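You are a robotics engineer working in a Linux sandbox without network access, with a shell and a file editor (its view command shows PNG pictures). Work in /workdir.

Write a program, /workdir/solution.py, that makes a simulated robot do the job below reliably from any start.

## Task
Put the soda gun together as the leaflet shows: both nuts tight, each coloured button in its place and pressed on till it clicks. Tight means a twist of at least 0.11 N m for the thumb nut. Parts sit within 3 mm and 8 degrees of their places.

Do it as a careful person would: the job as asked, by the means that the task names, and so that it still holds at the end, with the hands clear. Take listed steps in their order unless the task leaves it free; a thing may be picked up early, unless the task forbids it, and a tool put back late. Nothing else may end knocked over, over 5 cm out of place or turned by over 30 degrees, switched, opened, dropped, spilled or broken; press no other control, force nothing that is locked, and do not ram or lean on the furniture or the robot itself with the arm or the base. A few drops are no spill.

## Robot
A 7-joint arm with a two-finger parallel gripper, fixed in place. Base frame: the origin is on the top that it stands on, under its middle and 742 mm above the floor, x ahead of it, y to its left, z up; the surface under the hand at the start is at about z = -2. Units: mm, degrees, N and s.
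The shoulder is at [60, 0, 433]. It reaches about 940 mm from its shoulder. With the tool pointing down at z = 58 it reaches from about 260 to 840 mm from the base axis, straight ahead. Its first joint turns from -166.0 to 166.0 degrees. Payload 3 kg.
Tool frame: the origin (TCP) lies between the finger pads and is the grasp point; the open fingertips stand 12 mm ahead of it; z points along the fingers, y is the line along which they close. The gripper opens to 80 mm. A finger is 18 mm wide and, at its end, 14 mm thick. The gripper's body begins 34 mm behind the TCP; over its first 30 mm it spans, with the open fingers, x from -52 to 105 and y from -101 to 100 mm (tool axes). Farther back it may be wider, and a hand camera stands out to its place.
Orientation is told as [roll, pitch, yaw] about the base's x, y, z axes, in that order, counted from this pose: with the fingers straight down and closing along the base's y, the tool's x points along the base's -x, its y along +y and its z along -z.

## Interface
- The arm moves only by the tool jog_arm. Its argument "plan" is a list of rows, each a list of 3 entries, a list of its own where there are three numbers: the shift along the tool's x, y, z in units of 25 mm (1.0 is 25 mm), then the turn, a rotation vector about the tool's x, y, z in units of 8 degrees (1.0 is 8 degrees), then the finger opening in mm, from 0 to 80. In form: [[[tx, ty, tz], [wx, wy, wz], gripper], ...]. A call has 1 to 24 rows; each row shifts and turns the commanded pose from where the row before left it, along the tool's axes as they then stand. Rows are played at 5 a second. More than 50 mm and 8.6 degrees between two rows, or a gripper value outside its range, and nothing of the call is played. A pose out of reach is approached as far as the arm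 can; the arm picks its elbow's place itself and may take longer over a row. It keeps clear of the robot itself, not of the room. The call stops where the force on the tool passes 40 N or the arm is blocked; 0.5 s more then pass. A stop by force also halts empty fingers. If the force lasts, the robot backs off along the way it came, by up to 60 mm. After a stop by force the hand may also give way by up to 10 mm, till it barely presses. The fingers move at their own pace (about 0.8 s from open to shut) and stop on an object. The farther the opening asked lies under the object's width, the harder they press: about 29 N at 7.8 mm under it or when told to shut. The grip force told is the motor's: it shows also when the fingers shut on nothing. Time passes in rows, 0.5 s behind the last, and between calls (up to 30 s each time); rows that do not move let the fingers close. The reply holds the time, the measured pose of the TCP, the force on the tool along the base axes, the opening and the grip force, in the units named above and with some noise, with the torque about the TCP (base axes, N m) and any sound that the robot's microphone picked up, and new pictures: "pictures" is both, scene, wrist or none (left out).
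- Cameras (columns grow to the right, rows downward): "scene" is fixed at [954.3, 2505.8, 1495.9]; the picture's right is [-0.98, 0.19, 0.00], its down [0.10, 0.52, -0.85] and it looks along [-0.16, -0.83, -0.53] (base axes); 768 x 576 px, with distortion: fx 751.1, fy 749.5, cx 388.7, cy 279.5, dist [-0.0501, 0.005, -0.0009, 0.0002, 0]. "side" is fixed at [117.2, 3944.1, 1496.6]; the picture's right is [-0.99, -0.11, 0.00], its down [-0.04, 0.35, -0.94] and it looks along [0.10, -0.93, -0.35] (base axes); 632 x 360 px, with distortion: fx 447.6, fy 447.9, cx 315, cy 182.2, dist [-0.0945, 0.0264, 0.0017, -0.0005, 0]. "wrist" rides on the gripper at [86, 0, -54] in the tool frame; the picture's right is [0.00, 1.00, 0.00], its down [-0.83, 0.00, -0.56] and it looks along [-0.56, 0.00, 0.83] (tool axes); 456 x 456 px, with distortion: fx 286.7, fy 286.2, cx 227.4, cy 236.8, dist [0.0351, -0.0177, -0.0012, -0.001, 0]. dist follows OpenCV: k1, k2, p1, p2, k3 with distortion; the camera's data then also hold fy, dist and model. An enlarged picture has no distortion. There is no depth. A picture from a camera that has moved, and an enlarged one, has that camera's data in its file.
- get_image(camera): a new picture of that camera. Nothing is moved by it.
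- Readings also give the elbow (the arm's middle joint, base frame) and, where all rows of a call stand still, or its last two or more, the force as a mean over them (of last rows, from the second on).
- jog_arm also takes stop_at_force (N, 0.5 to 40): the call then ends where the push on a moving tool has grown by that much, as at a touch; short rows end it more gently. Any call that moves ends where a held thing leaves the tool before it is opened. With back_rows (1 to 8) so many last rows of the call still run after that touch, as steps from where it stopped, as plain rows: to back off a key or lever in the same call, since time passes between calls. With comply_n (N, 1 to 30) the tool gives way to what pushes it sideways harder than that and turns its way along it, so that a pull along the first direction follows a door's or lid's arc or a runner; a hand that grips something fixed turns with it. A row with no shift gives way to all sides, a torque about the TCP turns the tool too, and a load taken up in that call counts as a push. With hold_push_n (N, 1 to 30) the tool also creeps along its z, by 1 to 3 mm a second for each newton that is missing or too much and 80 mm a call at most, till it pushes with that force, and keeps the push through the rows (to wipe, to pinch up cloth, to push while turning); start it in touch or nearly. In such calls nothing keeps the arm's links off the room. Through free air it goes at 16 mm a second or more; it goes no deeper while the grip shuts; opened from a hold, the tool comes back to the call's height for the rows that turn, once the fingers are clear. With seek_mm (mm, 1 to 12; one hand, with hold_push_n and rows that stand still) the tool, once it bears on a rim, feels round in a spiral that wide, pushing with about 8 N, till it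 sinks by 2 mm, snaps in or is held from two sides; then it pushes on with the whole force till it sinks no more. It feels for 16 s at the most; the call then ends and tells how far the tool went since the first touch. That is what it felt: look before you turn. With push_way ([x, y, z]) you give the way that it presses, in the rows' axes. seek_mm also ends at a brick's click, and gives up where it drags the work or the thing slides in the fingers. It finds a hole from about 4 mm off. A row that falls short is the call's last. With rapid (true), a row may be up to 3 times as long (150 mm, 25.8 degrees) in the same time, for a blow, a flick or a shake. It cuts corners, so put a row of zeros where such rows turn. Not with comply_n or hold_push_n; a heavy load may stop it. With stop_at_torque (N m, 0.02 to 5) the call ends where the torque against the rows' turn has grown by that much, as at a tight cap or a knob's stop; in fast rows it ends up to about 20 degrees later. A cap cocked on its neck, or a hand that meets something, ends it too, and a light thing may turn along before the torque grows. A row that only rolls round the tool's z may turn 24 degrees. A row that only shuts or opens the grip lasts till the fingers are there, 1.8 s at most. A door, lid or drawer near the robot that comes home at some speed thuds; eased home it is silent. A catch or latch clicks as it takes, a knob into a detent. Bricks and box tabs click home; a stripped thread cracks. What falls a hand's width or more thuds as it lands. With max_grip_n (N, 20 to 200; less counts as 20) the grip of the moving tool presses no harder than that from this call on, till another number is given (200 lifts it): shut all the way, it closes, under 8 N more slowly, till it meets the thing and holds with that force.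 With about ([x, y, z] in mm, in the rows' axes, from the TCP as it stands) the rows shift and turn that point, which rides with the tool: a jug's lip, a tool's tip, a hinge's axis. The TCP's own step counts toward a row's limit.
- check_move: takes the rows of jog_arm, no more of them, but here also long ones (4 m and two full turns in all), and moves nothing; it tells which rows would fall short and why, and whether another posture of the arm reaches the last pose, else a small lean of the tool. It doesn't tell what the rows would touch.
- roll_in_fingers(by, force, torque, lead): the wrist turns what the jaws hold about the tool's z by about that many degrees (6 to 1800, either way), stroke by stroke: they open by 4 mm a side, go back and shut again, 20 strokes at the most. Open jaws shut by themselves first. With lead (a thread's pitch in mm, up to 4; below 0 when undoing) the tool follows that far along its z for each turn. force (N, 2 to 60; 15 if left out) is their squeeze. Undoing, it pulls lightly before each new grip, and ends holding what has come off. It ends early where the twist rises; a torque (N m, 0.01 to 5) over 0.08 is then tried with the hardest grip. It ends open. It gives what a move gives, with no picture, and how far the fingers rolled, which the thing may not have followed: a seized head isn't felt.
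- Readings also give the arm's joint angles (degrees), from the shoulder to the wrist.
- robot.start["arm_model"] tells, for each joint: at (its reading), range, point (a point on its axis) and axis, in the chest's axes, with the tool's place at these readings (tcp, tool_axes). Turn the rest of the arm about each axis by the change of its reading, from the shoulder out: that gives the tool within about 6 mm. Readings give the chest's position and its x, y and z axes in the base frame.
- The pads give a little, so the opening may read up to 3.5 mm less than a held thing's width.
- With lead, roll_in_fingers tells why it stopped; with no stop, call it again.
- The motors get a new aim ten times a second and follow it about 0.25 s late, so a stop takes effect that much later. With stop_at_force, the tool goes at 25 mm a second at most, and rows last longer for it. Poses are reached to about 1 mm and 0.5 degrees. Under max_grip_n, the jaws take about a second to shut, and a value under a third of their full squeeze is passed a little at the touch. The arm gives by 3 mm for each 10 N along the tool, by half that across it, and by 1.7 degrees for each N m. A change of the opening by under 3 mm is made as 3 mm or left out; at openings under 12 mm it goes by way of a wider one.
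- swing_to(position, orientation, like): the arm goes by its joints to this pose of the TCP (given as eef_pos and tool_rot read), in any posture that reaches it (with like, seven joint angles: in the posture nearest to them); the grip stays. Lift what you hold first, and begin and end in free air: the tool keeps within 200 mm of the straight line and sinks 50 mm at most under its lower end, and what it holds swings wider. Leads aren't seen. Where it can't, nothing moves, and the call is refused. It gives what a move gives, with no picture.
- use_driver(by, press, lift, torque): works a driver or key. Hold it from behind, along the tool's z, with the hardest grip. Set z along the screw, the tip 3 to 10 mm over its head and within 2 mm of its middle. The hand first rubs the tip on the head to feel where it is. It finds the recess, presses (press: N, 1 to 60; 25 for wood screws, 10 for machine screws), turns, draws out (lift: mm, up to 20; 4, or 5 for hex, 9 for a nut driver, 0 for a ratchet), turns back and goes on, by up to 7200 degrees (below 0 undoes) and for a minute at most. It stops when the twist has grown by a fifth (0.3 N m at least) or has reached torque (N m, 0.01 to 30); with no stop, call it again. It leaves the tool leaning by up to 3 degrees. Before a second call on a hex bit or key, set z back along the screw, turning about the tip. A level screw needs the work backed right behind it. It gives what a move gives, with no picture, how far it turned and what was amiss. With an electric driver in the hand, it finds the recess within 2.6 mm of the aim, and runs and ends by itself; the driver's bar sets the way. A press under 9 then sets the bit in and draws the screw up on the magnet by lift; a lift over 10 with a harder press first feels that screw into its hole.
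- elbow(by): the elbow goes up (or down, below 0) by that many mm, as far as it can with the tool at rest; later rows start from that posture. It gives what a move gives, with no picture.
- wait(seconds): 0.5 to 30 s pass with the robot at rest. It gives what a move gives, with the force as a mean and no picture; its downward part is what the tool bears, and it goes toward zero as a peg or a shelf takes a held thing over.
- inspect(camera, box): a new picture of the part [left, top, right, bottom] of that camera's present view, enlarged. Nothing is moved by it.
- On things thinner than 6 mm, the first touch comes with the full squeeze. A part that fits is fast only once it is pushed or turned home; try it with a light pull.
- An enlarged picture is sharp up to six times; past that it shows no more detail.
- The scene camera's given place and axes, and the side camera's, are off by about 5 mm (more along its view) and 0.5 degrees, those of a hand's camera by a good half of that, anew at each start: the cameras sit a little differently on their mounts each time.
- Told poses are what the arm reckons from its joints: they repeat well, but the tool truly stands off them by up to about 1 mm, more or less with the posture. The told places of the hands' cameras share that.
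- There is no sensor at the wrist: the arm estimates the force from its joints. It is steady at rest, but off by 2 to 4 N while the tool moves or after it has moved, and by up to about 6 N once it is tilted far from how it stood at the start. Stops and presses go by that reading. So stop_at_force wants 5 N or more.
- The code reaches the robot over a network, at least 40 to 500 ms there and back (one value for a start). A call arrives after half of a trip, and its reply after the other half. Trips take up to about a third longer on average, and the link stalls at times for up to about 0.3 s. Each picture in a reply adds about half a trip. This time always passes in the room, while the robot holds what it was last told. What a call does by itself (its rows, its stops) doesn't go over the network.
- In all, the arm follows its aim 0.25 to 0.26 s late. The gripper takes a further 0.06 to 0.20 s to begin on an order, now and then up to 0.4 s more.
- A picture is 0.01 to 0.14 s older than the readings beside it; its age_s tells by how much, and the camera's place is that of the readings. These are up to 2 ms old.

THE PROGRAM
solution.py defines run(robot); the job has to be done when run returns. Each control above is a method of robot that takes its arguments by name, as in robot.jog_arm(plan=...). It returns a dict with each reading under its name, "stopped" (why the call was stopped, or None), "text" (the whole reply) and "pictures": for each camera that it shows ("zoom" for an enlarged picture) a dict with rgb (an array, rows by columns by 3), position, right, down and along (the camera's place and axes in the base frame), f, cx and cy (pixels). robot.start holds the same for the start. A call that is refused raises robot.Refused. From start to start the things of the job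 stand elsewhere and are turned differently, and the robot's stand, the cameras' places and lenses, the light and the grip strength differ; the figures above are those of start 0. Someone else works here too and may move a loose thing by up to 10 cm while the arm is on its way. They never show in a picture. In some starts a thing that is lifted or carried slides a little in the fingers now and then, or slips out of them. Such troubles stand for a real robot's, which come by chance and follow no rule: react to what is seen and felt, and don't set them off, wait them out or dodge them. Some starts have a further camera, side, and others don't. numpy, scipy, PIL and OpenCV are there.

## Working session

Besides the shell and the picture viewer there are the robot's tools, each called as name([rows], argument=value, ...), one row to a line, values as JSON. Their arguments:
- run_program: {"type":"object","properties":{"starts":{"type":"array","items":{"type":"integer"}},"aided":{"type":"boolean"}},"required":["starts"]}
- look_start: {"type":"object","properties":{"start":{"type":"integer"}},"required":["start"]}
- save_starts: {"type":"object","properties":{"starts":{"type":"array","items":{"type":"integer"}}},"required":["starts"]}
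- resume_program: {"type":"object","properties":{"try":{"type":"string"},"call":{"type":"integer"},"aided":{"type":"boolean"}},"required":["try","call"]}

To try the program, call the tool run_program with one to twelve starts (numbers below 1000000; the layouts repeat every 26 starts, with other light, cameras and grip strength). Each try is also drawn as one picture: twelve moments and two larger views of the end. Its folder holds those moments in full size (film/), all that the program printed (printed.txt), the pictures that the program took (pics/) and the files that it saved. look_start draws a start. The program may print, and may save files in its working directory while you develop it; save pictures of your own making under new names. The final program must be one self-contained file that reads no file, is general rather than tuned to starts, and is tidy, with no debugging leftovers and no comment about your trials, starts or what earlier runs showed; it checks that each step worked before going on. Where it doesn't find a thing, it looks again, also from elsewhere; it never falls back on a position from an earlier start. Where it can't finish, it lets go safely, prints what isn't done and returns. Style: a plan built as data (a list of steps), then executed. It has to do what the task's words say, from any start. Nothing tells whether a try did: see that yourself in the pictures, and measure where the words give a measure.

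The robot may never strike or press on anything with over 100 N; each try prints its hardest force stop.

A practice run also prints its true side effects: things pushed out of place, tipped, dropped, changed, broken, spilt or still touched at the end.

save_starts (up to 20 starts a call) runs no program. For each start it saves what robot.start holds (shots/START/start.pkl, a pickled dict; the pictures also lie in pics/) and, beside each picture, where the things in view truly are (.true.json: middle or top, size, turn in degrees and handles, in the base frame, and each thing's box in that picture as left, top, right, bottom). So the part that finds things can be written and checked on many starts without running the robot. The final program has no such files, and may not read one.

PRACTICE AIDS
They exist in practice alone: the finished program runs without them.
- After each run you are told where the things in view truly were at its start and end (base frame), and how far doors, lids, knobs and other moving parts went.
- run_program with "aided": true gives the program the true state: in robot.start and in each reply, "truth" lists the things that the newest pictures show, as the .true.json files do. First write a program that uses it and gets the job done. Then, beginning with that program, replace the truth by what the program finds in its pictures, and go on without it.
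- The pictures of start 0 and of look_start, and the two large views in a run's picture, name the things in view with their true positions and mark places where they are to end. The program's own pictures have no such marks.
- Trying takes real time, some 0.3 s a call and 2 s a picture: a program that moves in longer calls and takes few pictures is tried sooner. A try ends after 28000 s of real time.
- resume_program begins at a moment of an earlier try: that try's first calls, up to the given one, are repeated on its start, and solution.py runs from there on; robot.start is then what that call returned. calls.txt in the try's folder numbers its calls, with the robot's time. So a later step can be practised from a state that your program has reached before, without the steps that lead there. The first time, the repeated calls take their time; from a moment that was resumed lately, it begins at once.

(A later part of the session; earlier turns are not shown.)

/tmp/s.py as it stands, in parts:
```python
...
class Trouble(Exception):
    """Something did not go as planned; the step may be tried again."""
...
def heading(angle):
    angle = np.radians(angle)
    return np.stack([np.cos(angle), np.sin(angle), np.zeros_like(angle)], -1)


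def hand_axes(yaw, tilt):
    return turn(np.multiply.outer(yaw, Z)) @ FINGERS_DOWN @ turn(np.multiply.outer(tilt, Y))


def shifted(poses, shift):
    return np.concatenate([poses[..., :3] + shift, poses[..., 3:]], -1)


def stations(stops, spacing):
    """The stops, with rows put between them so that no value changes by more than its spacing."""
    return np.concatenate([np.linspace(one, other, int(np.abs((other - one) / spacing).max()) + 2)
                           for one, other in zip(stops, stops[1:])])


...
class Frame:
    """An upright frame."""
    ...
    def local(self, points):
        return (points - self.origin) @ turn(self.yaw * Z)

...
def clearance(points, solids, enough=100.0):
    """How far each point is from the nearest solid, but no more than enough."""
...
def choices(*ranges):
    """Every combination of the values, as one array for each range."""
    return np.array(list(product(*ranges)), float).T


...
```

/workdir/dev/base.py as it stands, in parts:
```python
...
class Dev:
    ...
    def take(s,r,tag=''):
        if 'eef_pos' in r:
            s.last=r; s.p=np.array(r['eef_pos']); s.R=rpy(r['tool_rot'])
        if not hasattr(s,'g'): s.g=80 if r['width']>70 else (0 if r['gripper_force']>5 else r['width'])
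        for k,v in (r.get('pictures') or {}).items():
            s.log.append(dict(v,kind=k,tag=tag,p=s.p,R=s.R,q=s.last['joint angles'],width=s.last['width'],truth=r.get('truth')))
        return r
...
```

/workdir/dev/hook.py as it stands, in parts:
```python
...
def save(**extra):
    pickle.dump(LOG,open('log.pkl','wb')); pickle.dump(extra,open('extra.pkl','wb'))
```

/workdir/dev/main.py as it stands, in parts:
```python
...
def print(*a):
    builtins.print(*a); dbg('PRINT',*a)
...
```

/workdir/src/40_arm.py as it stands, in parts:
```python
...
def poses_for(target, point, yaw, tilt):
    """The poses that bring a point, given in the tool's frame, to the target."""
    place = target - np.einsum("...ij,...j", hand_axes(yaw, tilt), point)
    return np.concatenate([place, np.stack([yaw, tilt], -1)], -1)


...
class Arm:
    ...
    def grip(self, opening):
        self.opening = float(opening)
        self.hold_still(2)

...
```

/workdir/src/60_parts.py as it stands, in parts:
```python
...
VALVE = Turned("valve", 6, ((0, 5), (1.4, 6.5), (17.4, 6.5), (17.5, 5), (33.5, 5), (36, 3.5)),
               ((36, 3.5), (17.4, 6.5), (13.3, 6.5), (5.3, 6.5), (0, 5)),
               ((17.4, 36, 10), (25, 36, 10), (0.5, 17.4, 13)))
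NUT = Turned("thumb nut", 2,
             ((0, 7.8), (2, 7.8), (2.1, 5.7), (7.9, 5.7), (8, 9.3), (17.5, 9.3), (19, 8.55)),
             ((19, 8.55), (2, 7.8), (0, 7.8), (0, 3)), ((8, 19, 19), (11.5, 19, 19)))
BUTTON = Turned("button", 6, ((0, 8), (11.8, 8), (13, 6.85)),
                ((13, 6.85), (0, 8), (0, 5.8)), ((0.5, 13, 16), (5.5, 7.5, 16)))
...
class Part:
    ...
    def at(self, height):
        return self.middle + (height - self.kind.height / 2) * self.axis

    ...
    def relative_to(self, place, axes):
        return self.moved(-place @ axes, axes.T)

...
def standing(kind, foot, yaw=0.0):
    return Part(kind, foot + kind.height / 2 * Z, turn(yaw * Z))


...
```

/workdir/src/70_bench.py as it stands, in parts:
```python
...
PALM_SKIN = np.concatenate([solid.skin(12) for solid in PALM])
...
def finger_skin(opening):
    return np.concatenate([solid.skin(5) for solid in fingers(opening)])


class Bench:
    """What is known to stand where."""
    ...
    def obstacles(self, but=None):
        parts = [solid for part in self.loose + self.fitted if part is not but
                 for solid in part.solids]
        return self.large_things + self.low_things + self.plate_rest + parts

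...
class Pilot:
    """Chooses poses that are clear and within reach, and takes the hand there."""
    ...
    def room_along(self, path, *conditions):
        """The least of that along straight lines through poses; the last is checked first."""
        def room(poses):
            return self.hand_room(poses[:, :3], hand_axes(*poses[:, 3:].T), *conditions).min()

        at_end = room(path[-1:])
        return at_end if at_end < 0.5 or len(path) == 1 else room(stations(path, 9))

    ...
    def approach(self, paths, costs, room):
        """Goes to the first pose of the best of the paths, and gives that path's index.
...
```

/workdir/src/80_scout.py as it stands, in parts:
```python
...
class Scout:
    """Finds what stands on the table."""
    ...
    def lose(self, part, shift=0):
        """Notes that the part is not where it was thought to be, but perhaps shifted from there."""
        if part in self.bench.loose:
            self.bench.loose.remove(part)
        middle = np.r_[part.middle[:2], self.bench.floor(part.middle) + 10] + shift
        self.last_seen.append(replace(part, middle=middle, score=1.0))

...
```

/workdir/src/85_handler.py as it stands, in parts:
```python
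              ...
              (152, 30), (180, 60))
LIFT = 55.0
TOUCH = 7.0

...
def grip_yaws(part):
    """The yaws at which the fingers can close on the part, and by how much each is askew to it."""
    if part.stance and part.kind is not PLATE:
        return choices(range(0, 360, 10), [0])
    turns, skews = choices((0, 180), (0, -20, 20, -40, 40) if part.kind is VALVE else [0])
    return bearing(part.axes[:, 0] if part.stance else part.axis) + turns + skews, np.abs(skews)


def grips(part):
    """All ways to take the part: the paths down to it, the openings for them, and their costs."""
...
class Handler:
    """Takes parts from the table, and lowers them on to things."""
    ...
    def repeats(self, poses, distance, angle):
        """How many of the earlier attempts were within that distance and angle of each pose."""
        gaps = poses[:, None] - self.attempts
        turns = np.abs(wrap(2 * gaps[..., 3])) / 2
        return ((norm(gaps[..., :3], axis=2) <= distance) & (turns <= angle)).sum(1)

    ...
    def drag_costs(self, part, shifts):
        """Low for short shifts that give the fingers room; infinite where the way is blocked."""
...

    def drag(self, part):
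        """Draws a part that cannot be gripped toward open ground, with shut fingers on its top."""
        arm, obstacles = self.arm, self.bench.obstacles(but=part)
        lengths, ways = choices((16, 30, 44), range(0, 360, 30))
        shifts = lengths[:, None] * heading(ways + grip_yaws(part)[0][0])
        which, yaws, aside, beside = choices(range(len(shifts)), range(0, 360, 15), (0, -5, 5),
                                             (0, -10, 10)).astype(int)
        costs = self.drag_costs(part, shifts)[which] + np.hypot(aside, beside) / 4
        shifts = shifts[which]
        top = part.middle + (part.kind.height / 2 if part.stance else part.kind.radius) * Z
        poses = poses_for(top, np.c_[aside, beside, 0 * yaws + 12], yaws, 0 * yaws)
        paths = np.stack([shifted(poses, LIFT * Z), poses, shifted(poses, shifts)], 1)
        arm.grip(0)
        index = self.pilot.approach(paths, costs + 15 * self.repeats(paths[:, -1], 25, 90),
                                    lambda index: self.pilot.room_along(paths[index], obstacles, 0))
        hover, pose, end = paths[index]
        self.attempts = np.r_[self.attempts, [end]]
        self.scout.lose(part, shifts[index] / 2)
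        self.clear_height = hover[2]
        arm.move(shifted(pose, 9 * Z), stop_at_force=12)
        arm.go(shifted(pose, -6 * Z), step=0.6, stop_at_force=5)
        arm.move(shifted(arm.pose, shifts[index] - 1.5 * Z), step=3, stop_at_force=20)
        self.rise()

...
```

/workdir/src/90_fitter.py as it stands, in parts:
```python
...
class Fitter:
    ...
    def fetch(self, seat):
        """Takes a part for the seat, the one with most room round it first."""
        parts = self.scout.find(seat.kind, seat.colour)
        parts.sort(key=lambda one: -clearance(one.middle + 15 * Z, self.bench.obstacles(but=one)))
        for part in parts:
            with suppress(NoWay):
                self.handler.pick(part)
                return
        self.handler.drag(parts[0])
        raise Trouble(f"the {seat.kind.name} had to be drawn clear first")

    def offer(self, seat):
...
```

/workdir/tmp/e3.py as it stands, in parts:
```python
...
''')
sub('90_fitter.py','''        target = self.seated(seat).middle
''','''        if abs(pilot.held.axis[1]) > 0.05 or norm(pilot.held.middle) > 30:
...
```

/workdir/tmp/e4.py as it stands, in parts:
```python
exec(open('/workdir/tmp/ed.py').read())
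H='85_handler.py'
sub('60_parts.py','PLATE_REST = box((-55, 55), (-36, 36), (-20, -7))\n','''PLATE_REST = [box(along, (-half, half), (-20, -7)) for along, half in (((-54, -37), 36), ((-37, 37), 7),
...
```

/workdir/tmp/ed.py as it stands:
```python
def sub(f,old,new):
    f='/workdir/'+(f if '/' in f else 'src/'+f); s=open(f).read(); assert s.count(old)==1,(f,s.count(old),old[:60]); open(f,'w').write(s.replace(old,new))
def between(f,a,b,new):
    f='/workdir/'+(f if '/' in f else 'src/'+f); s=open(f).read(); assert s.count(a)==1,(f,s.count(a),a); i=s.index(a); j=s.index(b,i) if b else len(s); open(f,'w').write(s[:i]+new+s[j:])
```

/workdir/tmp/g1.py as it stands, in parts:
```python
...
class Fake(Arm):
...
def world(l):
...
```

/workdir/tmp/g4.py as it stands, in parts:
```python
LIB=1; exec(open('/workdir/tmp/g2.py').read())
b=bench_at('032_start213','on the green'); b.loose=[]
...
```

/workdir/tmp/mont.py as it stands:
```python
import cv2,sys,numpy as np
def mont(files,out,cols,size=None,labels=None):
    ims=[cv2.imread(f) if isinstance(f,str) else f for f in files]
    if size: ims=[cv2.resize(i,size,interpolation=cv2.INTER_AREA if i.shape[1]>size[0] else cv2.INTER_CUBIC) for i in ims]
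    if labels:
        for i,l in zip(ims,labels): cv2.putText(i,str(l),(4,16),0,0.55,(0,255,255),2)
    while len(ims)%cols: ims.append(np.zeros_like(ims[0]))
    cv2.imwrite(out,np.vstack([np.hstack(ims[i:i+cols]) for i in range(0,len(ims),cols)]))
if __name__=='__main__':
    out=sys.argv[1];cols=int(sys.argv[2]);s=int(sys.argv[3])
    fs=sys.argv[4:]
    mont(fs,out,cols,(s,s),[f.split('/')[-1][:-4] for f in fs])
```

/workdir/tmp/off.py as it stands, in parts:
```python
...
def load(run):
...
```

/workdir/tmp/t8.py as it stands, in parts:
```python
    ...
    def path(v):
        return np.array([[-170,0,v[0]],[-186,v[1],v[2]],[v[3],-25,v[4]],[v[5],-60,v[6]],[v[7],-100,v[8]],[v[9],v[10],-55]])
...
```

run_program(starts=[312,313,314,315,316,317,318,319,320,321,322,323])

```text
start 312: the program ran to its end; ended at 1346 s after 726 calls; force stops 0; side effects: none; picture: runs/033_start312/film.png
truly, at the start (base frame, mm): valve middle [632.0, 416.0, 16.0], turned 126.0 degrees; valve middle [520.0, 474.0, 16.0], turned 172.0 degrees; valve middle [469.0, 642.0, 16.0], turned -37.0 degrees; valve middle [538.0, 188.0, 16.0], turned 121.0 degrees; valve middle [436.0, 318.0, 19.0], turned -65.0 degrees; button plate middle [694.0, 355.0, 14.0], turned -116.0 degrees; thumb nut middle [346.0, 393.0, 8.0], turned -31.0 degrees; thumb nut middle [371.0, 10.0, 8.0], turned -76.0 degrees; red button middle [619.0, 146.0, 5.0], turned 176.0 degrees; blue button middle [546.0, 81.0, 5.0], turned -50.0 degrees; leaflet middle [772.0, 62.0, 141.0], turned -134.0 degrees
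truly, at the end (base frame, mm): valve middle [509.0, 347.0, 68.0], turned 121.0 degrees; button plate middle [502.0, 318.0, 71.0], turned -129.0 degrees; thumb nut middle [537.0, 361.0, 84.0], turned -35.0 degrees; thumb nut middle [467.0, 274.0, 84.0], turned -65.0 degrees; red button middle [509.0, 347.0, 85.0], turned 45.0 degrees; yellow button middle [529.0, 330.0, 85.0], turned -17.0 degrees; white button middle [493.0, 326.0, 85.0], turned 157.0 degrees; orange button middle [513.0, 309.0, 85.0], turned 93.0 degrees; green button middle [475.0, 304.0, 85.0], turned 159.0 degrees; blue button middle [496.0, 288.0, 85.0], turned 146.0 degrees; leaflet middle [772.0, 62.0, 141.0], turned -134.0 degrees; plate rest middle [694.0, 355.0, 5.0], turned -116.0 degrees; valve stand middle [605.0, 499.0, 5.0], turned -132.0 degrees
The soda gun is put together.

start 313: the program ran to its end; ended at 1493 s after 727 calls; force stops 0; side effects: none; picture: runs/033_start313/film.png
truly, at the start (base frame, mm): valve middle [438.0, 210.0, 14.0], turned -165.0 degrees; valve middle [544.0, 349.0, 11.0], turned -120.0 degrees; valve middle [433.0, 435.0, 11.0], turned 174.0 degrees; valve middle [567.0, 401.0, 11.0], turned 19.0 degrees; valve middle [318.0, 226.0, 11.0], turned -169.0 degrees; valve middle [380.0, 325.0, 11.0], turned -82.0 degrees; button plate middle [696.0, 196.0, 9.0], turned -121.0 degrees; thumb nut middle [323.0, -107.0, 2.0], turned -100.0 degrees; thumb nut middle [434.0, 310.0, 2.0], turned 169.0 degrees; red button middle [531.0, 18.0, -1.0], turned 148.0 degrees; yellow button middle [547.0, 122.0, -1.0], turned 45.0 degrees; white button middle [260.0, -139.0, -1.0], turned -19.0 degrees; orange button middle [501.0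, -94.0, -1.0], turned -12.0 degrees; green button middle [456.0, -109.0, -1.0], turned 146.0 degrees; blue button middle [496.0, -17.0, -1.0], turned -123.0 degrees
truly, at the end (base frame, mm): valve middle [480.0, 174.0, 63.0], turned -125.0 degrees; valve middle [518.0, 177.0, 63.0], turned -161.0 degrees; valve middle [498.0, 194.0, 63.0], turned -31.0 degrees; button plate middle [491.0, 165.0, 66.0], turned -132.0 degrees; thumb nut middle [527.0, 207.0, 78.0], turned -79.0 degrees; thumb nut middle [453.0, 123.0, 78.0], turned -150.0 degrees; red button middle [498.0, 194.0, 80.0], turned 163.0 degrees; yellow button middle [518.0, 177.0, 80.0], turned 3.0 degrees; white button middle [480.0, 174.0, 80.0], turned 23.0 degrees; orange button middle [500.0, 156.0, 80.0], turned 61.0 degrees; green button middle [463.0, 154.0, 80.0], turned 139.0 degrees; blue button middle [482.0, 136.0, 80.0], turned -100.0 degrees; leaflet middle [768.0, -37.0, 136.0], turned -125.0 degrees; plate rest middle [696.0, 196.0, 0.0], turned -121.0 degrees; valve stand middle [636.0, 344.0, 0.0], turned -132.0 degrees
The soda gun is put together.

start 314: the program ran to its end; ended at 1625 s after 865 calls; force stops 0; side effects: none; picture: runs/033_start314/film.png
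truly, at the start (base frame, mm): valve middle [515.0, 198.0, 11.0], turned -128.0 degrees; valve middle [470.0, 340.0, 11.0], turned -104.0 degrees; valve middle [481.0, 71.0, 11.0], turned 111.0 degrees; valve middle [587.0, 75.0, 11.0], turned -179.0 degrees; valve middle [415.0, 270.0, 14.0], turned -123.0 degrees; valve middle [723.0, 432.0, 11.0], turned 48.0 degrees; button plate middle [627.0, 273.0, 10.0], turned -115.0 degrees; thumb nut middle [323.0, 302.0, 2.0], turned 87.0 degrees; thumb nut middle [270.0, 279.0, 2.0], turned -43.0 degrees; red button middle [498.0, 126.0, -1.0], turned 146.0 degrees; yellow button middle [442.0, -45.0, -1.0], turned 1.0 degrees; white button middle [482.0, 167.0, -1.0], turned -114.0 degrees; orange button middle [353.0, -63.0, -1.0], turned 6.0 degrees; green button middle [270.0, -154.0, -1.0], turned 146.0 degrees; blue button middle [256.0, 222.0, -1.0], turned -177.0 degrees; valve stand middle [559.0, 390.0, 0.0], turned -132.0 degrees
truly, at the end (base frame, mm): valve middle [421.0, 240.0, 63.0], turned -105.0 degrees; valve middle [404.0, 220.0, 63.0], turned -141.0 degrees; valve middle [423.0, 203.0, 63.0], turned 119.0 degrees; valve middle [404.0, 183.0, 63.0], turned -117.0 degrees; valve middle [441.0, 223.0, 63.0], turned 91.0 degrees; button plate middle [412.0, 212.0, 66.0], turned -132.0 degrees; thumb nut middle [375.0, 170.0, 78.0], turned 125.0 degrees; thumb nut middle [450.0, 253.0, 78.0], turned -50.0 degrees; red button middle [421.0, 240.0, 79.0], turned 162.0 degrees; yellow button middle [441.0, 223.0, 79.0], turned 134.0 degrees; white button middle [404.0, 220.0, 79.0], turned 116.0 degrees; orange button middle [423.0, 203.0, 79.0], turned 137.0 degrees; green button middle [385.0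, 200.0, 79.0], turned -177.0 degrees; blue button middle [404.0, 183.0, 79.0], turned 175.0 degrees; leaflet middle [687.0, -11.0, 116.0], turned -133.0 degrees; plate rest middle [627.0, 273.0, 0.0], turned -115.0 degrees
put in valve 3: stopped in row 5: the held thing left the tool; the commanded pose is now the measured one
put in valve 6: stopped in row 5: the held thing left the tool; the commanded pose is now the measured one
put on the orange button: the fingers missed the button
put on the white button: the held thing left the tool; the commanded pose is now the measured one
put on the green button: no clear way was found
The soda gun is put together.

start 315: the program ran to its end; ended at 1955 s after 811 calls; force stops 0; side effects: none; picture: runs/033_start315/film.png
truly, at the start (base frame, mm): valve middle [399.0, 287.0, 17.0], turned 96.0 degrees; valve middle [413.0, 327.0, 17.0], turned -105.0 degrees; valve middle [294.0, 206.0, 20.0], turned -53.0 degrees; valve middle [82.0, 344.0, 17.0], turned 131.0 degrees; button plate middle [212.0, 304.0, 17.0], turned 5.0 degrees; thumb nut middle [560.0, 84.0, 9.0], turned -109.0 degrees; thumb nut middle [335.0, 312.0, 9.0], turned -146.0 degrees; yellow button middle [574.0, 342.0, 6.0], turned -79.0 degrees; orange button middle [729.0, 310.0, 6.0], turned -121.0 degrees; green button middle [479.0, 310.0, 6.0], turned -85.0 degrees; leaflet middle [365.0, 507.0, 139.0], turned 2.0 degrees; plate rest middle [212.0, 304.0, 6.0], turned 5.0 degrees; soaking tub middle [-110.0, 563.0, 42.0], turned -8.0 degrees
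truly, at the end (base frame, mm): button plate middle [361.0, 168.0, 72.0], turned -1.0 degrees; thumb nut middle [417.0, 167.0, 85.0], turned -94.0 degrees; thumb nut middle [305.0, 169.0, 85.0], turned -170.0 degrees; green button middle [545.0, 237.0, 6.0], turned -87.0 degrees; leaflet middle [365.0, 507.0, 139.0], turned 2.0 degrees; plate rest middle [212.0, 304.0, 6.0], turned 5.0 degrees; valve stand middle [131.0, 163.0, 6.0], turned -1.0 degrees
put on the green button: the button is no longer where it was
put on the green button: no clear way was found
put on the green button: no clear way was found
put on the green button: no clear way was found
put on the green button: no clear way was found
put on the green button: no clear way was found
put on the green button: no clear way was found
put on the green button: no clear way was found
put on the green button: no clear way was found
Not done: put on the green button; press the green button home; take the hand away

start 316: the program ran to its end; ended at 1736 s after 834 calls; force stops 0; side effects: none; picture: runs/033_start316/film.png
truly, at the start (base frame, mm): valve middle [168.0, 355.0, 10.0], turned -178.0 degrees; valve middle [498.0, 371.0, 10.0], turned -144.0 degrees; valve middle [459.0, 294.0, 10.0], turned 86.0 degrees; valve middle [416.0, 101.0, 10.0], turned 92.0 degrees; valve middle [464.0, 333.0, 10.0], turned 115.0 degrees; valve middle [403.0, 183.0, 13.0], turned -34.0 degrees; button plate middle [305.0, 333.0, 8.0], turned -5.0 degrees; thumb nut middle [297.0, 62.0, 1.0], turned -71.0 degrees; thumb nut middle [793.0, 231.0, 1.0], turned 40.0 degrees; red button middle [798.0, 337.0, -2.0], turned -124.0 degrees; yellow button middle [534.0, 378.0, -2.0],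 turned 78.0 degrees; white button middle [727.0, 92.0, -2.0], turned 102.0 degrees; orange button middle [518.0, 54.0, -2.0], turned -49.0 degrees; green button middle [552.0, 99.0, -2.0], turned -9.0 degrees; blue button middle [514.0, 322.0, -2.0], turned 132.0 degrees; leaflet middle [417.0, 561.0, 134.0], turned -4.0 degrees
truly, at the end (base frame, mm): 
put in valve 5: the held thing left the tool; the commanded pose is now the measured one
put on the button plate: the held thing left the tool; the commanded pose is now the measured one
put on the button plate: the button plate needs a better grip
put on the orange button: the button is no longer where it was
The soda gun is put together.

start 317: the program ran to its end; ended at 1552 s after 756 calls; force stops 0; side effects: none; picture: runs/033_start317/film.png
truly, at the start (base frame, mm): 
truly, at the end (base frame, mm): valve middle [433.0, 202.0, 70.0], turned -26.0 degrees; valve middle [452.0, 222.0, 70.0], turned -93.0 degrees; valve middle [452.0, 184.0, 70.0], turned 9.0 degrees; valve middle [489.0, 224.0, 70.0], turned -179.0 degrees; valve middle [470.0, 242.0, 70.0], turned -28.0 degrees; valve middle [470.0, 204.0, 70.0], turned 84.0 degrees; button plate middle [460.0, 213.0, 73.0], turned -134.0 degrees; thumb nut middle [422.0, 172.0, 85.0], turned 80.0 degrees; thumb nut middle [499.0, 254.0, 85.0], turned -143.0 degrees; red button middle [470.0, 242.0, 87.0], turned 6.0 degrees; yellow button middle [489.0, 224.0, 87.0], turned 95.0 degrees; white button middle [452.0, 222.0, 87.0], turned 4.0 degrees; orange button middle [470.0, 204.0, 87.0], turned -162.0 degrees; green button middle [433.0, 202.0, 87.0], turned 23.0 degrees; blue button middle [452.0, 184.0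, 87.0], turned 26.0 degrees; leaflet middle [707.0, -33.0, 127.0], turned -130.0 degrees
put on the green button: no clear way was found
The soda gun is put together.

start 318: the program ran to its end; ended at 1426 s after 755 calls; force stops 0; side effects: none; picture: runs/033_start318/film.png
truly, at the start (base frame, mm): valve middle [652.0, 455.0, 10.0], turned -176.0 degrees; valve middle [868.0, 174.0, 10.0], turned -105.0 degrees; valve middle [706.0, 221.0, 10.0], turned -61.0 degrees; valve middle [641.0, 310.0, 13.0], turned 75.0 degrees; valve middle [654.0, 381.0, 10.0], turned 34.0 degrees; valve middle [792.0, 138.0, 10.0], turned -120.0 degrees; button plate middle [682.0, 141.0, 8.0], turned -158.0 degrees; thumb nut middle [474.0, 461.0, 1.0], turned 110.0 degrees; thumb nut middle [567.0, 410.0, 1.0], turned 113.0 degrees; red button middle [275.0, 209.0, -2.0], turned -42.0 degrees; yellow button middle [543.0, 137.0, -2.0], turned 1.0 degrees; white button middle [387.0, 101.0, -2.0], turned 133.0 degrees; orange button middle [319.0, 305.0, -2.0], turned -118.0 degrees; green button middle [281.0, 146.0, -2.0], turned -37.0 degrees; blue button middle [507.0, 157.0, -2.0], turned -35.0 degrees
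truly, at the end (base frame, mm): valve middle [604.0, 247.0, 62.0], turned 162.0 degrees; valve middle [550.0, 249.0, 62.0], turned 86.0 degrees; valve middle [578.0, 273.0, 62.0], turned -92.0 degrees; valve middle [551.0, 275.0, 62.0], turned -34.0 degrees; valve middle [577.0, 248.0, 62.0], turned 57.0 degrees; valve middle [605.0, 272.0, 62.0], turned -139.0 degrees; button plate middle [577.0, 260.0, 65.0], turned -3.0 degrees; thumb nut middle [633.0, 258.0, 77.0], turned 102.0 degrees; thumb nut middle [521.0, 263.0, 77.0], turned 110.0 degrees; red button middle [605.0, 272.0, 78.0], turned -56.0 degrees; yellow button middle [604.0, 247.0, 78.0], turned 93.0 degrees; white button middle [578.0, 273.0, 78.0], turned 147.0 degrees; orange button middle [577.0, 248.0, 78.0], turned -75.0 degrees; green button middle [551.0, 275.0, 78.0], turned -100.0 degrees; blue button middle [550.0, 249.0, 78.0], turned 37.0 degrees; leaflet middle [455.0, -67.0, 131.0], turned 179.0 degrees
put on the green button: no clear way was found
The soda gun is put together.

start 319: the program ran to its end; ended at 1542 s after 782 calls; force stops 0; side effects: none; picture: runs/033_start319/film.png
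truly, at the start (base frame, mm): valve middle [608.0, 565.0, 9.0], turned 133.0 degrees; valve middle [530.0, 412.0, 9.0], turned -167.0 degrees; valve middle [622.0, 299.0, 9.0], turned 91.0 degrees; valve middle [504.0, 82.0, 9.0], turned 23.0 degrees; valve middle [378.0, 450.0, 9.0], turned 82.0 degrees; valve middle [409.0, 312.0, 9.0], turned 126.0 degrees; button plate middle [698.0, 271.0, 8.0], turned -115.0 degrees; thumb nut middle [392.0, 30.0, 1.0], turned 54.0 degrees; thumb nut middle [440.0, -58.0, 1.0], turned -173.0 degrees; red button middle [590.0, 109.0, -2.0], turned -84.0 degrees; yellow button middle [326.0, 107.0, -2.0], turned 144.0 degrees; white button middle [443.0, -177.0, -2.0], turned 55.0 degrees; orange button middle [334.0, 317.0, -2.0], turned -95.0 degrees; green button middle [456.0, -118.0, -2.0], turned 120.0 degrees; blue button middle [519.0, 121.0, -2.0], turned -106.0 degrees; leaflet middle [762.0, 54.0, 116.0], turned -121.0 degrees
truly, at the end (base frame, mm): valve middle [507.0, 223.0, 61.0], turned 126.0 degrees; valve middle [470.0, 218.0, 61.0], turned -146.0 degrees; valve middle [487.0, 239.0, 61.0], turned 126.0 degrees; valve middle [504.0, 260.0, 61.0], turned 79.0 degrees; valve middle [524.0, 243.0, 61.0], turned -23.0 degrees; button plate middle [497.0, 231.0, 64.0], turned -129.0 degrees; thumb nut middle [461.0, 187.0, 77.0], turned 43.0 degrees; thumb nut middle [532.0, 274.0, 77.0], turned -175.0 degrees; red button middle [504.0, 260.0, 78.0], turned 137.0 degrees; yellow button middle [524.0, 243.0, 78.0], turned -141.0 degrees; white button middle [487.0, 239.0, 78.0], turned 61.0 degrees; orange button middle [507.0, 223.0, 78.0], turned -9.0 degrees; green button middle [470.0, 218.0, 78.0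], turned -144.0 degrees; blue button middle [490.0, 202.0, 78.0], turned -60.0 degrees; leaflet middle [762.0, 54.0, 116.0], turned -121.0 degrees; plate rest middle [698.0, 273.0, -2.0], turned -115.0 degrees
put on the button plate: the button plate had to be drawn clear first
put on the button plate: the button plate needs a better grip
put on the red button: the button is no longer where it was
The soda gun is put together.

start 320: the program ran to its end; ended at 1417 s after 753 calls; force stops 0; side effects: none; picture: runs/033_start320/film.png
truly, at the start (base frame, mm): valve middle [750.0, 472.0, 10.0], turned 38.0 degrees; valve middle [352.0, 355.0, 10.0], turned -173.0 degrees; valve middle [628.0, 615.0, 10.0], turned -23.0 degrees; valve middle [548.0, 424.0, 10.0], turned -83.0 degrees; valve middle [752.0, 378.0, 10.0], turned 148.0 degrees; valve middle [553.0, 116.0, 10.0], turned -90.0 degrees; button plate middle [634.0, 260.0, 10.0], turned -162.0 degrees; thumb nut middle [749.0, 320.0, 2.0], turned 114.0 degrees; thumb nut middle [515.0, 44.0, 2.0], turned 57.0 degrees; white button middle [593.0, 164.0, -1.0], turned 106.0 degrees; orange button middle [447.0, -4.0, -1.0], turned 159.0 degrees; blue button middle [373.0, 9.0, -1.0], turned -138.0 degrees; leaflet middle [748.0, 46.0, 135.0], turned -134.0 degrees; plate rest middle [634.0, 260.0, 0.0], turned -162.0 degrees
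truly, at the end (base frame, mm): valve middle [489.0, 307.0, 62.0], turned -172.0 degrees; valve middle [508.0, 327.0, 62.0], turned 154.0 degrees; valve middle [527.0, 310.0, 62.0], turned 13.0 degrees; valve middle [471.0, 288.0, 62.0], turned -133.0 degrees; valve middle [490.0, 270.0, 62.0], turned 152.0 degrees; valve middle [508.0, 290.0, 62.0], turned -95.0 degrees; button plate middle [499.0, 299.0, 65.0], turned -133.0 degrees; thumb nut middle [536.0, 340.0, 78.0], turned 113.0 degrees; thumb nut middle [461.0, 257.0, 78.0], turned 92.0 degrees; red button middle [508.0, 327.0, 79.0], turned -83.0 degrees; yellow button middle [527.0, 310.0, 79.0], turned -121.0 degrees; white button middle [489.0, 307.0, 79.0], turned -64.0 degrees; orange button middle [508.0, 290.0, 79.0], turned 152.0 degrees; green button middle [471.0, 288.0, 79.0], turned -31.0 degrees; blue button middle [490.0, 270.0, 79.0], turned -45.0 degrees; plate rest middle [634.0, 260.0, 0.0], turned -162.0 degrees
put on the green button: no clear way was found
The soda gun is put together.

start 321: the program ran to its end; ended at 1390 s after 724 calls; force stops 0; side effects: none; picture: runs/033_start321/film.png
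truly, at the start (base frame, mm): valve middle [386.0, -448.0, 16.0], turned -137.0 degrees; valve middle [242.0, -633.0, 16.0], turned -145.0 degrees; valve middle [149.0, -596.0, 16.0], turned 9.0 degrees; valve middle [290.0, -641.0, 16.0], turned -111.0 degrees; valve middle [422.0, -389.0, 16.0], turned -15.0 degrees; valve middle [293.0, -480.0, 19.0], turned 12.0 degrees; button plate middle [272.0, -725.0, 15.0], turned 138.0 degrees; thumb nut middle [370.0, -398.0, 8.0], turned -48.0 degrees; thumb nut middle [308.0, -389.0, 8.0], turned -99.0 degrees; red button middle [237.0, -290.0, 5.0], turned -19.0 degrees; yellow button middle [7.0, -513.0, 5.0], turned -42.0 degrees; white button middle [59.0, -418.0, 5.0], turned 8.0 degrees; orange button middle [52.0, -303.0, 5.0], turned -10.0 degrees; green button middle [46.0, -200.0, 5.0], turned 49.0 degrees; blue button middle [107.0, -551.0, 5.0], turned -33.0 degrees; leaflet middle [-45.0, -708.0, 127.0], turned 129.0 degrees
truly, at the end (base frame, mm): 
The soda gun is put together.

start 322: the program ran to its end; ended at 1827 s after 781 calls; force stops 0; side effects: none; picture: runs/033_start322/film.png
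truly, at the start (base frame, mm): valve middle [614.0, 515.0, 12.0], turned 143.0 degrees; valve middle [546.0, 158.0, 12.0], turned -159.0 degrees; valve middle [725.0, 385.0, 12.0], turned 85.0 degrees; valve middle [572.0, 225.0, 12.0], turned -73.0 degrees; valve middle [798.0, 371.0, 12.0], turned 58.0 degrees; valve middle [506.0, 496.0, 12.0], turned 28.0 degrees; button plate middle [672.0, 269.0, 10.0], turned -127.0 degrees; thumb nut middle [305.0, 213.0, 3.0], turned -179.0 degrees; thumb nut middle [656.0, 118.0, 3.0], turned -36.0 degrees; red button middle [231.0, 122.0, 0.0], turned -131.0 degrees; yellow button middle [592.0, 138.0, 0.0], turned 145.0 degrees; white button middle [326.0, 62.0, 0.0], turned -144.0 degrees; green button middle [248.0, 162.0, 0.0], turned -102.0 degrees; blue button middle [506.0, 95.0, 0.0], turned -144.0 degrees; valve stand middle [613.0, 399.0, 1.0], turned -130.0 degrees
truly, at the end (base frame, mm): valve middle [463.0, 225.0, 64.0], turned 170.0 degrees; valve middle [480.0, 246.0, 64.0], turned -124.0 degrees; valve middle [445.0, 204.0, 64.0], turned -57.0 degrees; valve middle [483.0, 208.0, 64.0], turned -144.0 degrees; valve middle [500.0, 229.0, 64.0], turned 81.0 degrees; button plate middle [472.0, 216.0, 67.0], turned -130.0 degrees; thumb nut middle [437.0, 174.0, 79.0], turned -146.0 degrees; thumb nut middle [509.0, 260.0, 79.0], turned -75.0 degrees; red button middle [480.0, 246.0, 80.0], turned -163.0 degrees; yellow button middle [500.0, 229.0, 80.0], turned -110.0 degrees; white button middle [463.0, 225.0, 80.0], turned 62.0 degrees; orange button middle [483.0, 208.0, 80.0], turned 93.0 degrees; green button middle [445.0, 204.0, 80.0], turned -153.0 degrees; blue button middle [466.0, 188.0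, 80.0], turned 111.0 degrees; leaflet middle [685.0, -91.0, 116.0], turned -136.0 degrees; plate rest middle [672.0, 269.0, 0.0], turned -127.0 degrees
put on the orange button: the button had to be drawn clear first
put on the green button: no clear way was found
The soda gun is put together.

start 323: the program ran to its end; ended at 1516 s after 799 calls; force stops 0; side effects: none; picture: runs/033_start323/film.png
truly, at the start (base frame, mm): 
truly, at the end (base frame, mm): 
put on the orange button: the fingers missed the button
The soda gun is put together.
```

```bash
cd /workdir; grep -c "no clear way" runs/0{29,31,32,33}_*/printed.txt | grep -v ":0"; grep -h "no clear way" runs/0{29,31,32}_*/printed.txt | sort | uniq -c; ls runs/033_start315; tail -n 75 runs/033_start317/calls.txt | cut -c1-210
```

```text
runs/029_start158/printed.txt:1
runs/029_start200/printed.txt:1
runs/029_start206/printed.txt:1
runs/031_start195/printed.txt:1
runs/031_start200/printed.txt:2
runs/031_start216/printed.txt:7
runs/031_start220/printed.txt:3
runs/031_start222/printed.txt:2
runs/031_start230/printed.txt:1
runs/032_start141/printed.txt:1
runs/032_start189/printed.txt:1
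runs/032_start200/printed.txt:4
runs/032_start212/printed.txt:4
runs/032_start213/printed.txt:2
runs/032_start217/printed.txt:3
runs/032_start222/printed.txt:1
runs/032_start239/printed.txt:5
runs/032_start244/printed.txt:2
runs/033_start314/printed.txt:1
runs/033_start315/printed.txt:8
runs/033_start317/printed.txt:1
runs/033_start318/printed.txt:1
runs/033_start320/printed.txt:1
runs/033_start322/printed.txt:1
      2 put in valve 1: no clear way was found
      1 put in valve 2: no clear way was found
      3 put in valve 3: no clear way was found
      3 put in valve 4: no clear way was found
      3 put in valve 5: no clear way was found
     10 put in valve 6: no clear way was found
      2 put on the blue button: no clear way was found
      7 put on the green button: no clear way was found
      3 put on the orange button: no clear way was found
      2 put on the red button: no clear way was found
      3 put on the white button: no clear way was found
      1 put on the yellow button: no clear way was found
      2 put on thumb nut 2: no clear way was found
calls.txt
film
film.png
pics
printed.txt
solution.py
682 1438.3 s jog_arm
683 1439.6 s wait
684 1439.9 s inspect
685 1441.7 s jog_arm
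686 1442.8 s swing_to
687 1443.1 s check_move
688 1444.5 s jog_arm
689 1446.3 s jog_arm
690 1450.9 s jog_arm
691 1452.9 s jog_arm
692 1454.2 s wait
693 1454.5 s inspect
694 1456.8 s jog_arm
695 1459.0 s swing_to
696 1460.6 s swing_to
697 1460.9 s check_move
698 1462.2 s wait
699 1462.5 s inspect
700 1464.7 s jog_arm
701 1467.9 s jog_arm
702 1469.3 s jog_arm
703 1471.0 s jog_arm
704 1473.0 s jog_arm
705 1474.3 s jog_arm
706 1475.6 s wait
707 1475.9 s inspect
708 1478.0 s swing_to
709 1480.0 s swing_to
710 1481.4 s swing_to
711 1481.7 s check_move
712 1483.5 s jog_arm
713 1484.7 s jog_arm
714 1487.5 s jog_arm
715 1489.1 s jog_arm
716 1491.1 s jog_arm
717 1492.7 s jog_arm
718 1494.2 s swing_to
719 1495.5 s wait
720 1495.8 s inspect
721 1498.8 s swing_to
722 1500.1 s wait
723 1500.4 s inspect
724 1502.3 s swing_to
725 1502.7 s check_move
726 1504.0 s wait
727 1504.3 s inspect
728 1506.7 s jog_arm
729 1509.6 s jog_arm
730 1511.0 s jog_arm
731 1512.4 s jog_arm
732 1514.4 s jog_arm
733 1517.0 s swing_to
734 1517.3 s check_move
735 1518.6 s wait
736 1518.9 s inspect
737 1521.0 s jog_arm
738 1523.0 s jog_arm
739 1526.1 s jog_arm
740 1527.6 s jog_arm
741 1529.6 s jog_arm
742 1530.9 s wait
743 1531.2 s inspect
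744 1532.9 s jog_arm
745 1534.0 s swing_to
746 1534.3 s check_move
747 1535.7 s jog_arm
748 1537.5 s jog_arm
749 1542.7 s jog_arm
750 1544.7 s jog_arm
751 1546.0 s wait
752 1546.3 s inspect
753 1548.4 s jog_arm
754 1550.2 s swing_to
755 1551.5 s wait
756 1551.8 s inspect
```

View /workdir/runs/033_start315/film.png

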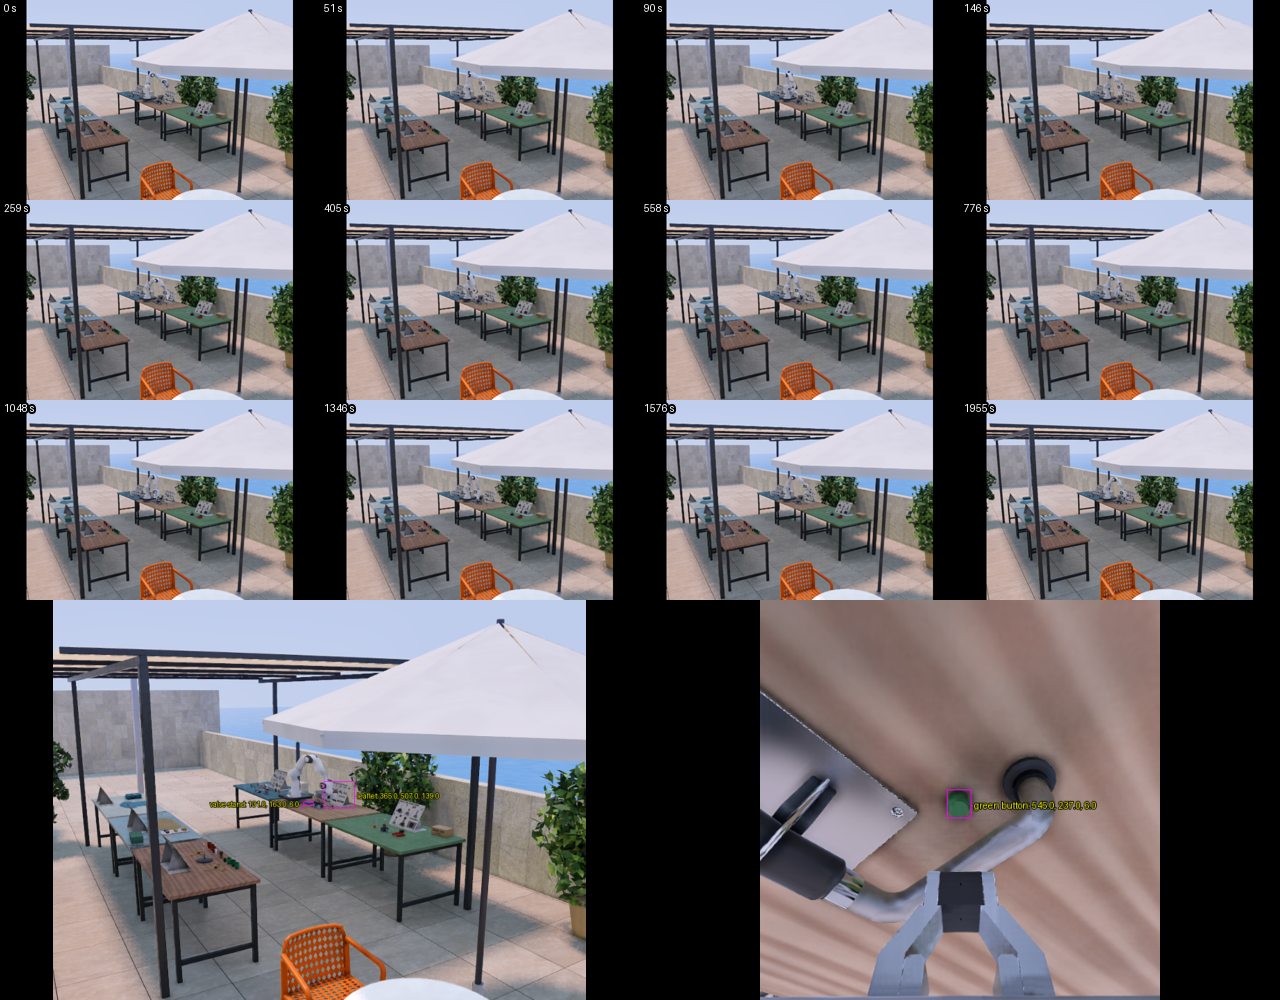

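```bash
cd /workdir && cat > tmp/dz.py <<'E'
"""dead zones by hand geometry only"""
import sys; K=sys.argv[1]
exec(open('/workdir/tmp/off.py').read())
kind={'b':BUTTON,'n':NUT,'v':VALVE}[K]
b=Bench(Frame(np.array([1000,1000,70.]),0)); b.furniture=[]; obs=b.obstacles()[4:]
xs=np.arange(-240,141,8); ys=np.arange(-152,100,8)
P=b.table.at([[x,y,0] for y in ys for x in xs])
# distance field
gx,gy,gz=np.arange(-420,320,2.),np.arange(-330,280,2.),np.arange(-2,110,1.)
import os
if not os.path.exists('tmp/df.npy'):
    F=np.stack([clearance(np.stack(np.broadcast_arrays(gx[:,None]+1000,gy+1000,z),-1),obs,40.) for z in gz],-1).astype(np.float32); np.save('tmp/df.npy',F)
F=np.load('tmp/df.npy')
from scipy.ndimage import map_coordinates
def D(p):
    q=(p-[1000+gx[0],1000+gy[0],gz[0]])/[2,2,1]
    return map_coordinates(F,q.reshape(-1,3).T,order=1,mode='nearest').reshape(p.shape[:-1])
def ok(idx,poses,op):
    for pose in poses:
        A=hand_axes(*pose[3:])
        for pts,m in ((finger_skin(op),0.5),(PALM_SKIN,2.5)):
            w=pose[:3]+pts@A.T
            if w[:,2].min()<(2.5 if m>1 else .1): return idx[:0]
            w=w[w[:,2]<95]
            if len(idx) and len(w): idx=idx[D(P[idx,None]+w).min(1)>m]
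    return idx
part=standing(kind,np.zeros(3)); M=np.full(len(P),'X')
M[np.minimum(D(P+Z),D(P+(kind.height-5)*Z))<kind.radius]='#'
paths,ops,costs=grips(part)
for name,sel in (('.',np.abs(paths[:,0,4])<=15),(':',np.abs(paths[:,0,4])==28)):
    for i in np.where(sel&(ops==ops.min()))[0]:
        M[ok(np.where(M=='X')[0],stations(paths[i,::-1],12),round(ops[i]))]=name
top=kind.height*Z
for name,op,bes in (('d',0,(0,-10,10)),('o',80,(-50,-43,43,50))):
    for yaw,a,s in product(range(0,360,15),(0,-5,5),bes):
        p=poses_for(top,np.array([a,s,12.]),float(yaw),0.); M[ok(np.where(M=='X')[0],stations(np.array([p,shifted(p,55*Z)]),12),op)]=name
for i in np.where((paths[:,0,4]>30)&(ops==ops.min()))[0]:
    M[ok(np.where(M=='X')[0],stations(paths[i,::-1],12),round(ops[i]))]='t'
print('     '+''.join('|' if x%80==0 else ' ' for x in xs),xs[0])
for y,r in zip(ys,M.reshape(len(ys),-1)): print('%4d'%y,''.join(r))
E
time python3 tmp/dz.py b; (python3 tmp/dz.py n > tmp/o1.txt &) ; python3 tmp/dz.py v > tmp/o2.txt; sleep 5; paste tmp/o1.txt tmp/o2.txt
```

```text
     |         |         |         |         |        -240
-152 ................................................
-144 ...####.........................................
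-136 ..######........................................
-128 ..######........................................
-120 ..######........................................
-112 ...####d........................................
-104 ...X.too:.......................................
 -96 ...t.:oo:.......................................
 -88 ....t:ood:......................................
 -80 .....Xood:......................................
 -72 .....toodd......................................
 -64 ....ttooddd....::...............................
 -56 ....ttXodddddddddd..............................
 -48 ....:tXo####################################....
 -40 ....:tXo####################################....
 -32 ....:ttX####################################....
 -24 ....:ttX####################################....
 -16 .....:tt####################################....
  -8 .....:tt####################################....
   0 .....::t####################################....
   8 ......::####################################....
  16 ........####################################....
  24 ........####################################....
  32 ........####################################....
  40 ........####################################....
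  48 ........####################################....
  56 ........####################################....
  64 ........####################################....
  72 ........####################################....
  80 ........####################################....
  88 .........##################################.....
  96 ................................................
     |         |         |         |         |        -240	     |         |         |         |         |        -240
-152 ....##..........................................	-152 ................................................
-144 ..#####.........................................	-144 ...####.........................................
-136 ..######........................................	-136 ..######........................................
-128 ..######........................................	-128 ..######........................................
-120 ..######........................................	-120 ..######........................................
-112 ..#####d........................................	-112 ...####.........................................
-104 ...X##odd.......................................	-104 ...###o.........................................
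 -96 ...X..od:.......................................	 -96 ...###o.........................................
 -88 ...:..odd.......................................	 -88 ...###o.........................................
 -80 ...:..odd:......................................	 -80 ...###o.........................................
 -72 ......oddd......................................	 -72 ...###o.........................................
 -64 ......oddd:.....................................	 -64 ...###o.........................................
 -56 ......Xdddd.....................................	 -56 ...###X.........................................
 -48 ......Xd####################################....	 -48 ....##Xd.###################################....
 -40 ......Xo####################################....	 -40 ....##Xd####################################....
 -32 ......Xo####################################....	 -32 ....X#Xd####################################....
 -24 ......Xo####################################....	 -24 ....tXXo####################################....
 -16 .......X#####################################...	 -16 .....XXX####################################....
  -8 .......t#####################################...	  -8 .....tXX#####################################...
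   0 .......:#####################################...	   0 ......:t#####################################...
   8 ........#####################################...	   8 .......:#####################################...
  16 ........#####################################...	  16 ........####################################....
  24 ........####################################....	  24 ........####################################....
  32 ........####################################....	  32 ........####################################....
  40 ........####################################....	  40 ........####################################....
  48 ........####################################....	  48 ........####################################....
  56 ........####################################....	  56 ........####################################....
  64 ........####################################....	  64 ........####################################....
  72 ........####################################....	  72 ........####################################....
  80 ........####################################....	  80 ........####################################....
  88 ........####################################....	  88 ................................................
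  96 ................................................	  96 ................................................
real	0m28.511s
user	0m26.611s
sys	0m1.985s
```

```bash
cd /workdir && python3 - <<'E'
import sys; sys.path.insert(0,'tmp')
from ed import *
f='85_handler.py'
sub(f,"LIFT = 55.0\n","""# For each opening, where across the fingertips a part can be pressed to draw it; the best first.
FINGERTIPS = {0: (0, -10, 10), 80: (-47, 47, -43, 43, -51, 51)}
LIFT = 55.0
""")
between(f,"    def drag(self, part):","        hover, pose, end = paths[index]",'''    def drag(self, part, opening):
        """Draws a part that cannot be gripped toward open ground, with a fingertip on its top."""
        arm, obstacles = self.arm, self.bench.obstacles(but=part)
        lengths, ways = choices((16, 30, 44), range(0, 360, 30))
        shifts = lengths[:, None] * heading(ways + grip_yaws(part)[0][0])
        which, yaws, aside, spot = choices(range(len(shifts)), range(0, 360, 15), (0, -5, 5),
                                           range(len(FINGERTIPS[opening]))).astype(int)
        costs = self.drag_costs(part, shifts)[which] + np.abs(aside) / 4 + spot
        top = part.middle + (part.kind.height / 2 if part.stance else part.kind.radius) * Z
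        tips = np.c_[aside, np.take(FINGERTIPS[opening], spot), np.full(len(yaws), 12)]
        poses = poses_for(top, tips, yaws, 0 * yaws)
        paths = np.stack([shifted(poses, LIFT * Z), poses, shifted(poses, shifts[which])], 1)
        arm.grip(opening)
        index = self.pilot.approach(
            paths, costs + 15 * self.repeats(paths[:, -1], 25, 90),
            lambda index: self.pilot.room_along(paths[index], obstacles, opening))
''')
sub('90_fitter.py','''        self.handler.drag(parts[0])
        raise Trouble(f"the {seat.kind.name} had to be drawn clear first")
''','''        for opening, part in product(FINGERTIPS, parts):
            with suppress(NoWay):
                self.handler.drag(part, opening)
                raise Trouble(f"the {seat.kind.name} had to be drawn clear first")
        raise Trouble(f"the fingers cannot get at the {seat.kind.name}")
''')
E
cat > tmp/g5.py <<'E'
LIB=1; exec(open('/workdir/tmp/g2.py').read())
Fake.move=Fake.go=lambda s,*a,**k:True
def g(s,o): s.width=o
Fake.grip=g
def canpick(b,part):
    pilot=Pilot(Fake(start),b); paths,op,costs=grips(part); obs=b.obstacles(but=part)
    try: i=pilot.approach(paths,costs,lambda i:pilot.room_along(paths[i],obs,op[i],part.relative_to(paths[i,-1,:3],hand_axes(*paths[i,-1,3:])))); return 'grip t%d'%paths[i,0,4]
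    except NoWay: return None
def solve(b,part):
    out=[]; t=time.time()
    for n in range(4):
        r=canpick(b,part)
        if r: out.append(r); break
        for o in FINGERTIPS:
            pilot=Pilot(Fake(start),b); sc=Scout(pilot); h=Handler(pilot,sc); h.rise=lambda:0
            with suppress(NoWay):
                h.drag(part,o); break
        else: out.append('DEAD'); break
        sh=2*(sc.last_seen[0].middle-part.middle)*[1,1,0]; part=replace(part,middle=part.middle+sh); out.append('drag%d->%s'%(o,b.gun.local(part.middle)[:2].round()))
    return ' '.join(out)+' %.0fs'%(time.time()-t)
for l in eval(os.environ['LS']):
    b=world(l); b.loose=[]
    for k,x,y in ((BUTTON,-183,-72),(BUTTON,-176,-56),(NUT,-190,-80)):
        print(l,k.name,x,y,solve(b,standing(k,b.table.at([x,y,0]))),flush=True)
E
(LS=0,6 timeout 550 python3 tmp/g5.py > tmp/o1.txt 2>&1 &); LS=3,9 timeout 550 python3 tmp/g5.py; sleep 10; cat tmp/o1.txt
```

```text
Traceback (most recent call last):
  File "/workdir/tmp/g5.py", line 24, in <module>
    print(l,k.name,x,y,solve(b,standing(k,b.table.at([x,y,0]))),flush=True)
                       ~~~~~^^^^^^^^^^^^^^^^^^^^^^^^^^^^^^^^^^^
  File "/workdir/tmp/g5.py", line 17, in solve
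    h.drag(part,o); break
    ~~~~~~^^^^^^^^
  File "/workdir/src/85_handler.py", line 150, in drag
    self.scout.lose(part, shifts[index] / 2)
                          ~~~~~~^^^^^^^
IndexError: index 10530 is out of bounds for axis 0 with size 36Traceback (most recent call last):
  File "/workdir/tmp/g5.py", line 24, in <module>
    print(l,k.name,x,y,solve(b,standing(k,b.table.at([x,y,0]))),flush=True)
                       ~~~~~^^^^^^^^^^^^^^^^^^^^^^^^^^^^^^^^^^^
  File "/workdir/tmp/g5.py", line 17, in solve
    h.drag(part,o); break
    ~~~~~~^^^^^^^^
  File "/workdir/src/85_handler.py", line 150, in drag
    self.scout.lose(part, shifts[index] / 2)
                          ~~~~~~^^^^^^^
IndexError: index 12498 is out of bounds for axis 0 with size 36
```

```bash
cd /workdir && python3 - <<'E'
import sys; sys.path.insert(0,'tmp')
from ed import *
f='85_handler.py'
sub(f,"""        self.attempts = np.r_[self.attempts, [end]]
        self.scout.lose(part, shifts[index] / 2)
""","""        shift = shifts[which[index]]
        self.attempts = np.r_[self.attempts, [end]]
        self.scout.lose(part, shift / 2)
""")
sub(f,"shifts[index] - 1.5 * Z","shift - 1.5 * Z")
E
(LS=0,6 timeout 550 python3 tmp/g5.py > tmp/o1.txt 2>&1 &); LS=3,9 timeout 550 python3 tmp/g5.py; sleep 20; cat tmp/o1.txt
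```

```text
3 button -183 -72 drag80->[-160. -110.] grip t0 35s
3 button -176 -56 drag0->[-153.  -94.] grip t15 25s
3 thumb nut -190 -80 drag80->[-151. -101.] grip t15 54s
9 button -183 -72 drag80->[-154. -105.] grip t0 36s
9 button -176 -56 drag0->[-147.  -89.] grip t28 23s
9 thumb nut -190 -80 drag80->[-182. -123.] grip t0 54s
0 button -183 -72 drag80->[-155. -106.] grip t0 33s
0 button -176 -56 drag0->[-148.  -90.] grip t28 23s
0 thumb nut -190 -80 drag80->[-183. -123.] grip t0 53s
6 button -183 -72 drag80->[-160. -109.] grip t0 36s
6 button -176 -56 drag0->[-153.  -93.] grip t-15 26s
6 thumb nut -190 -80 drag80->[-146.  -78.] grip t0 52s
```

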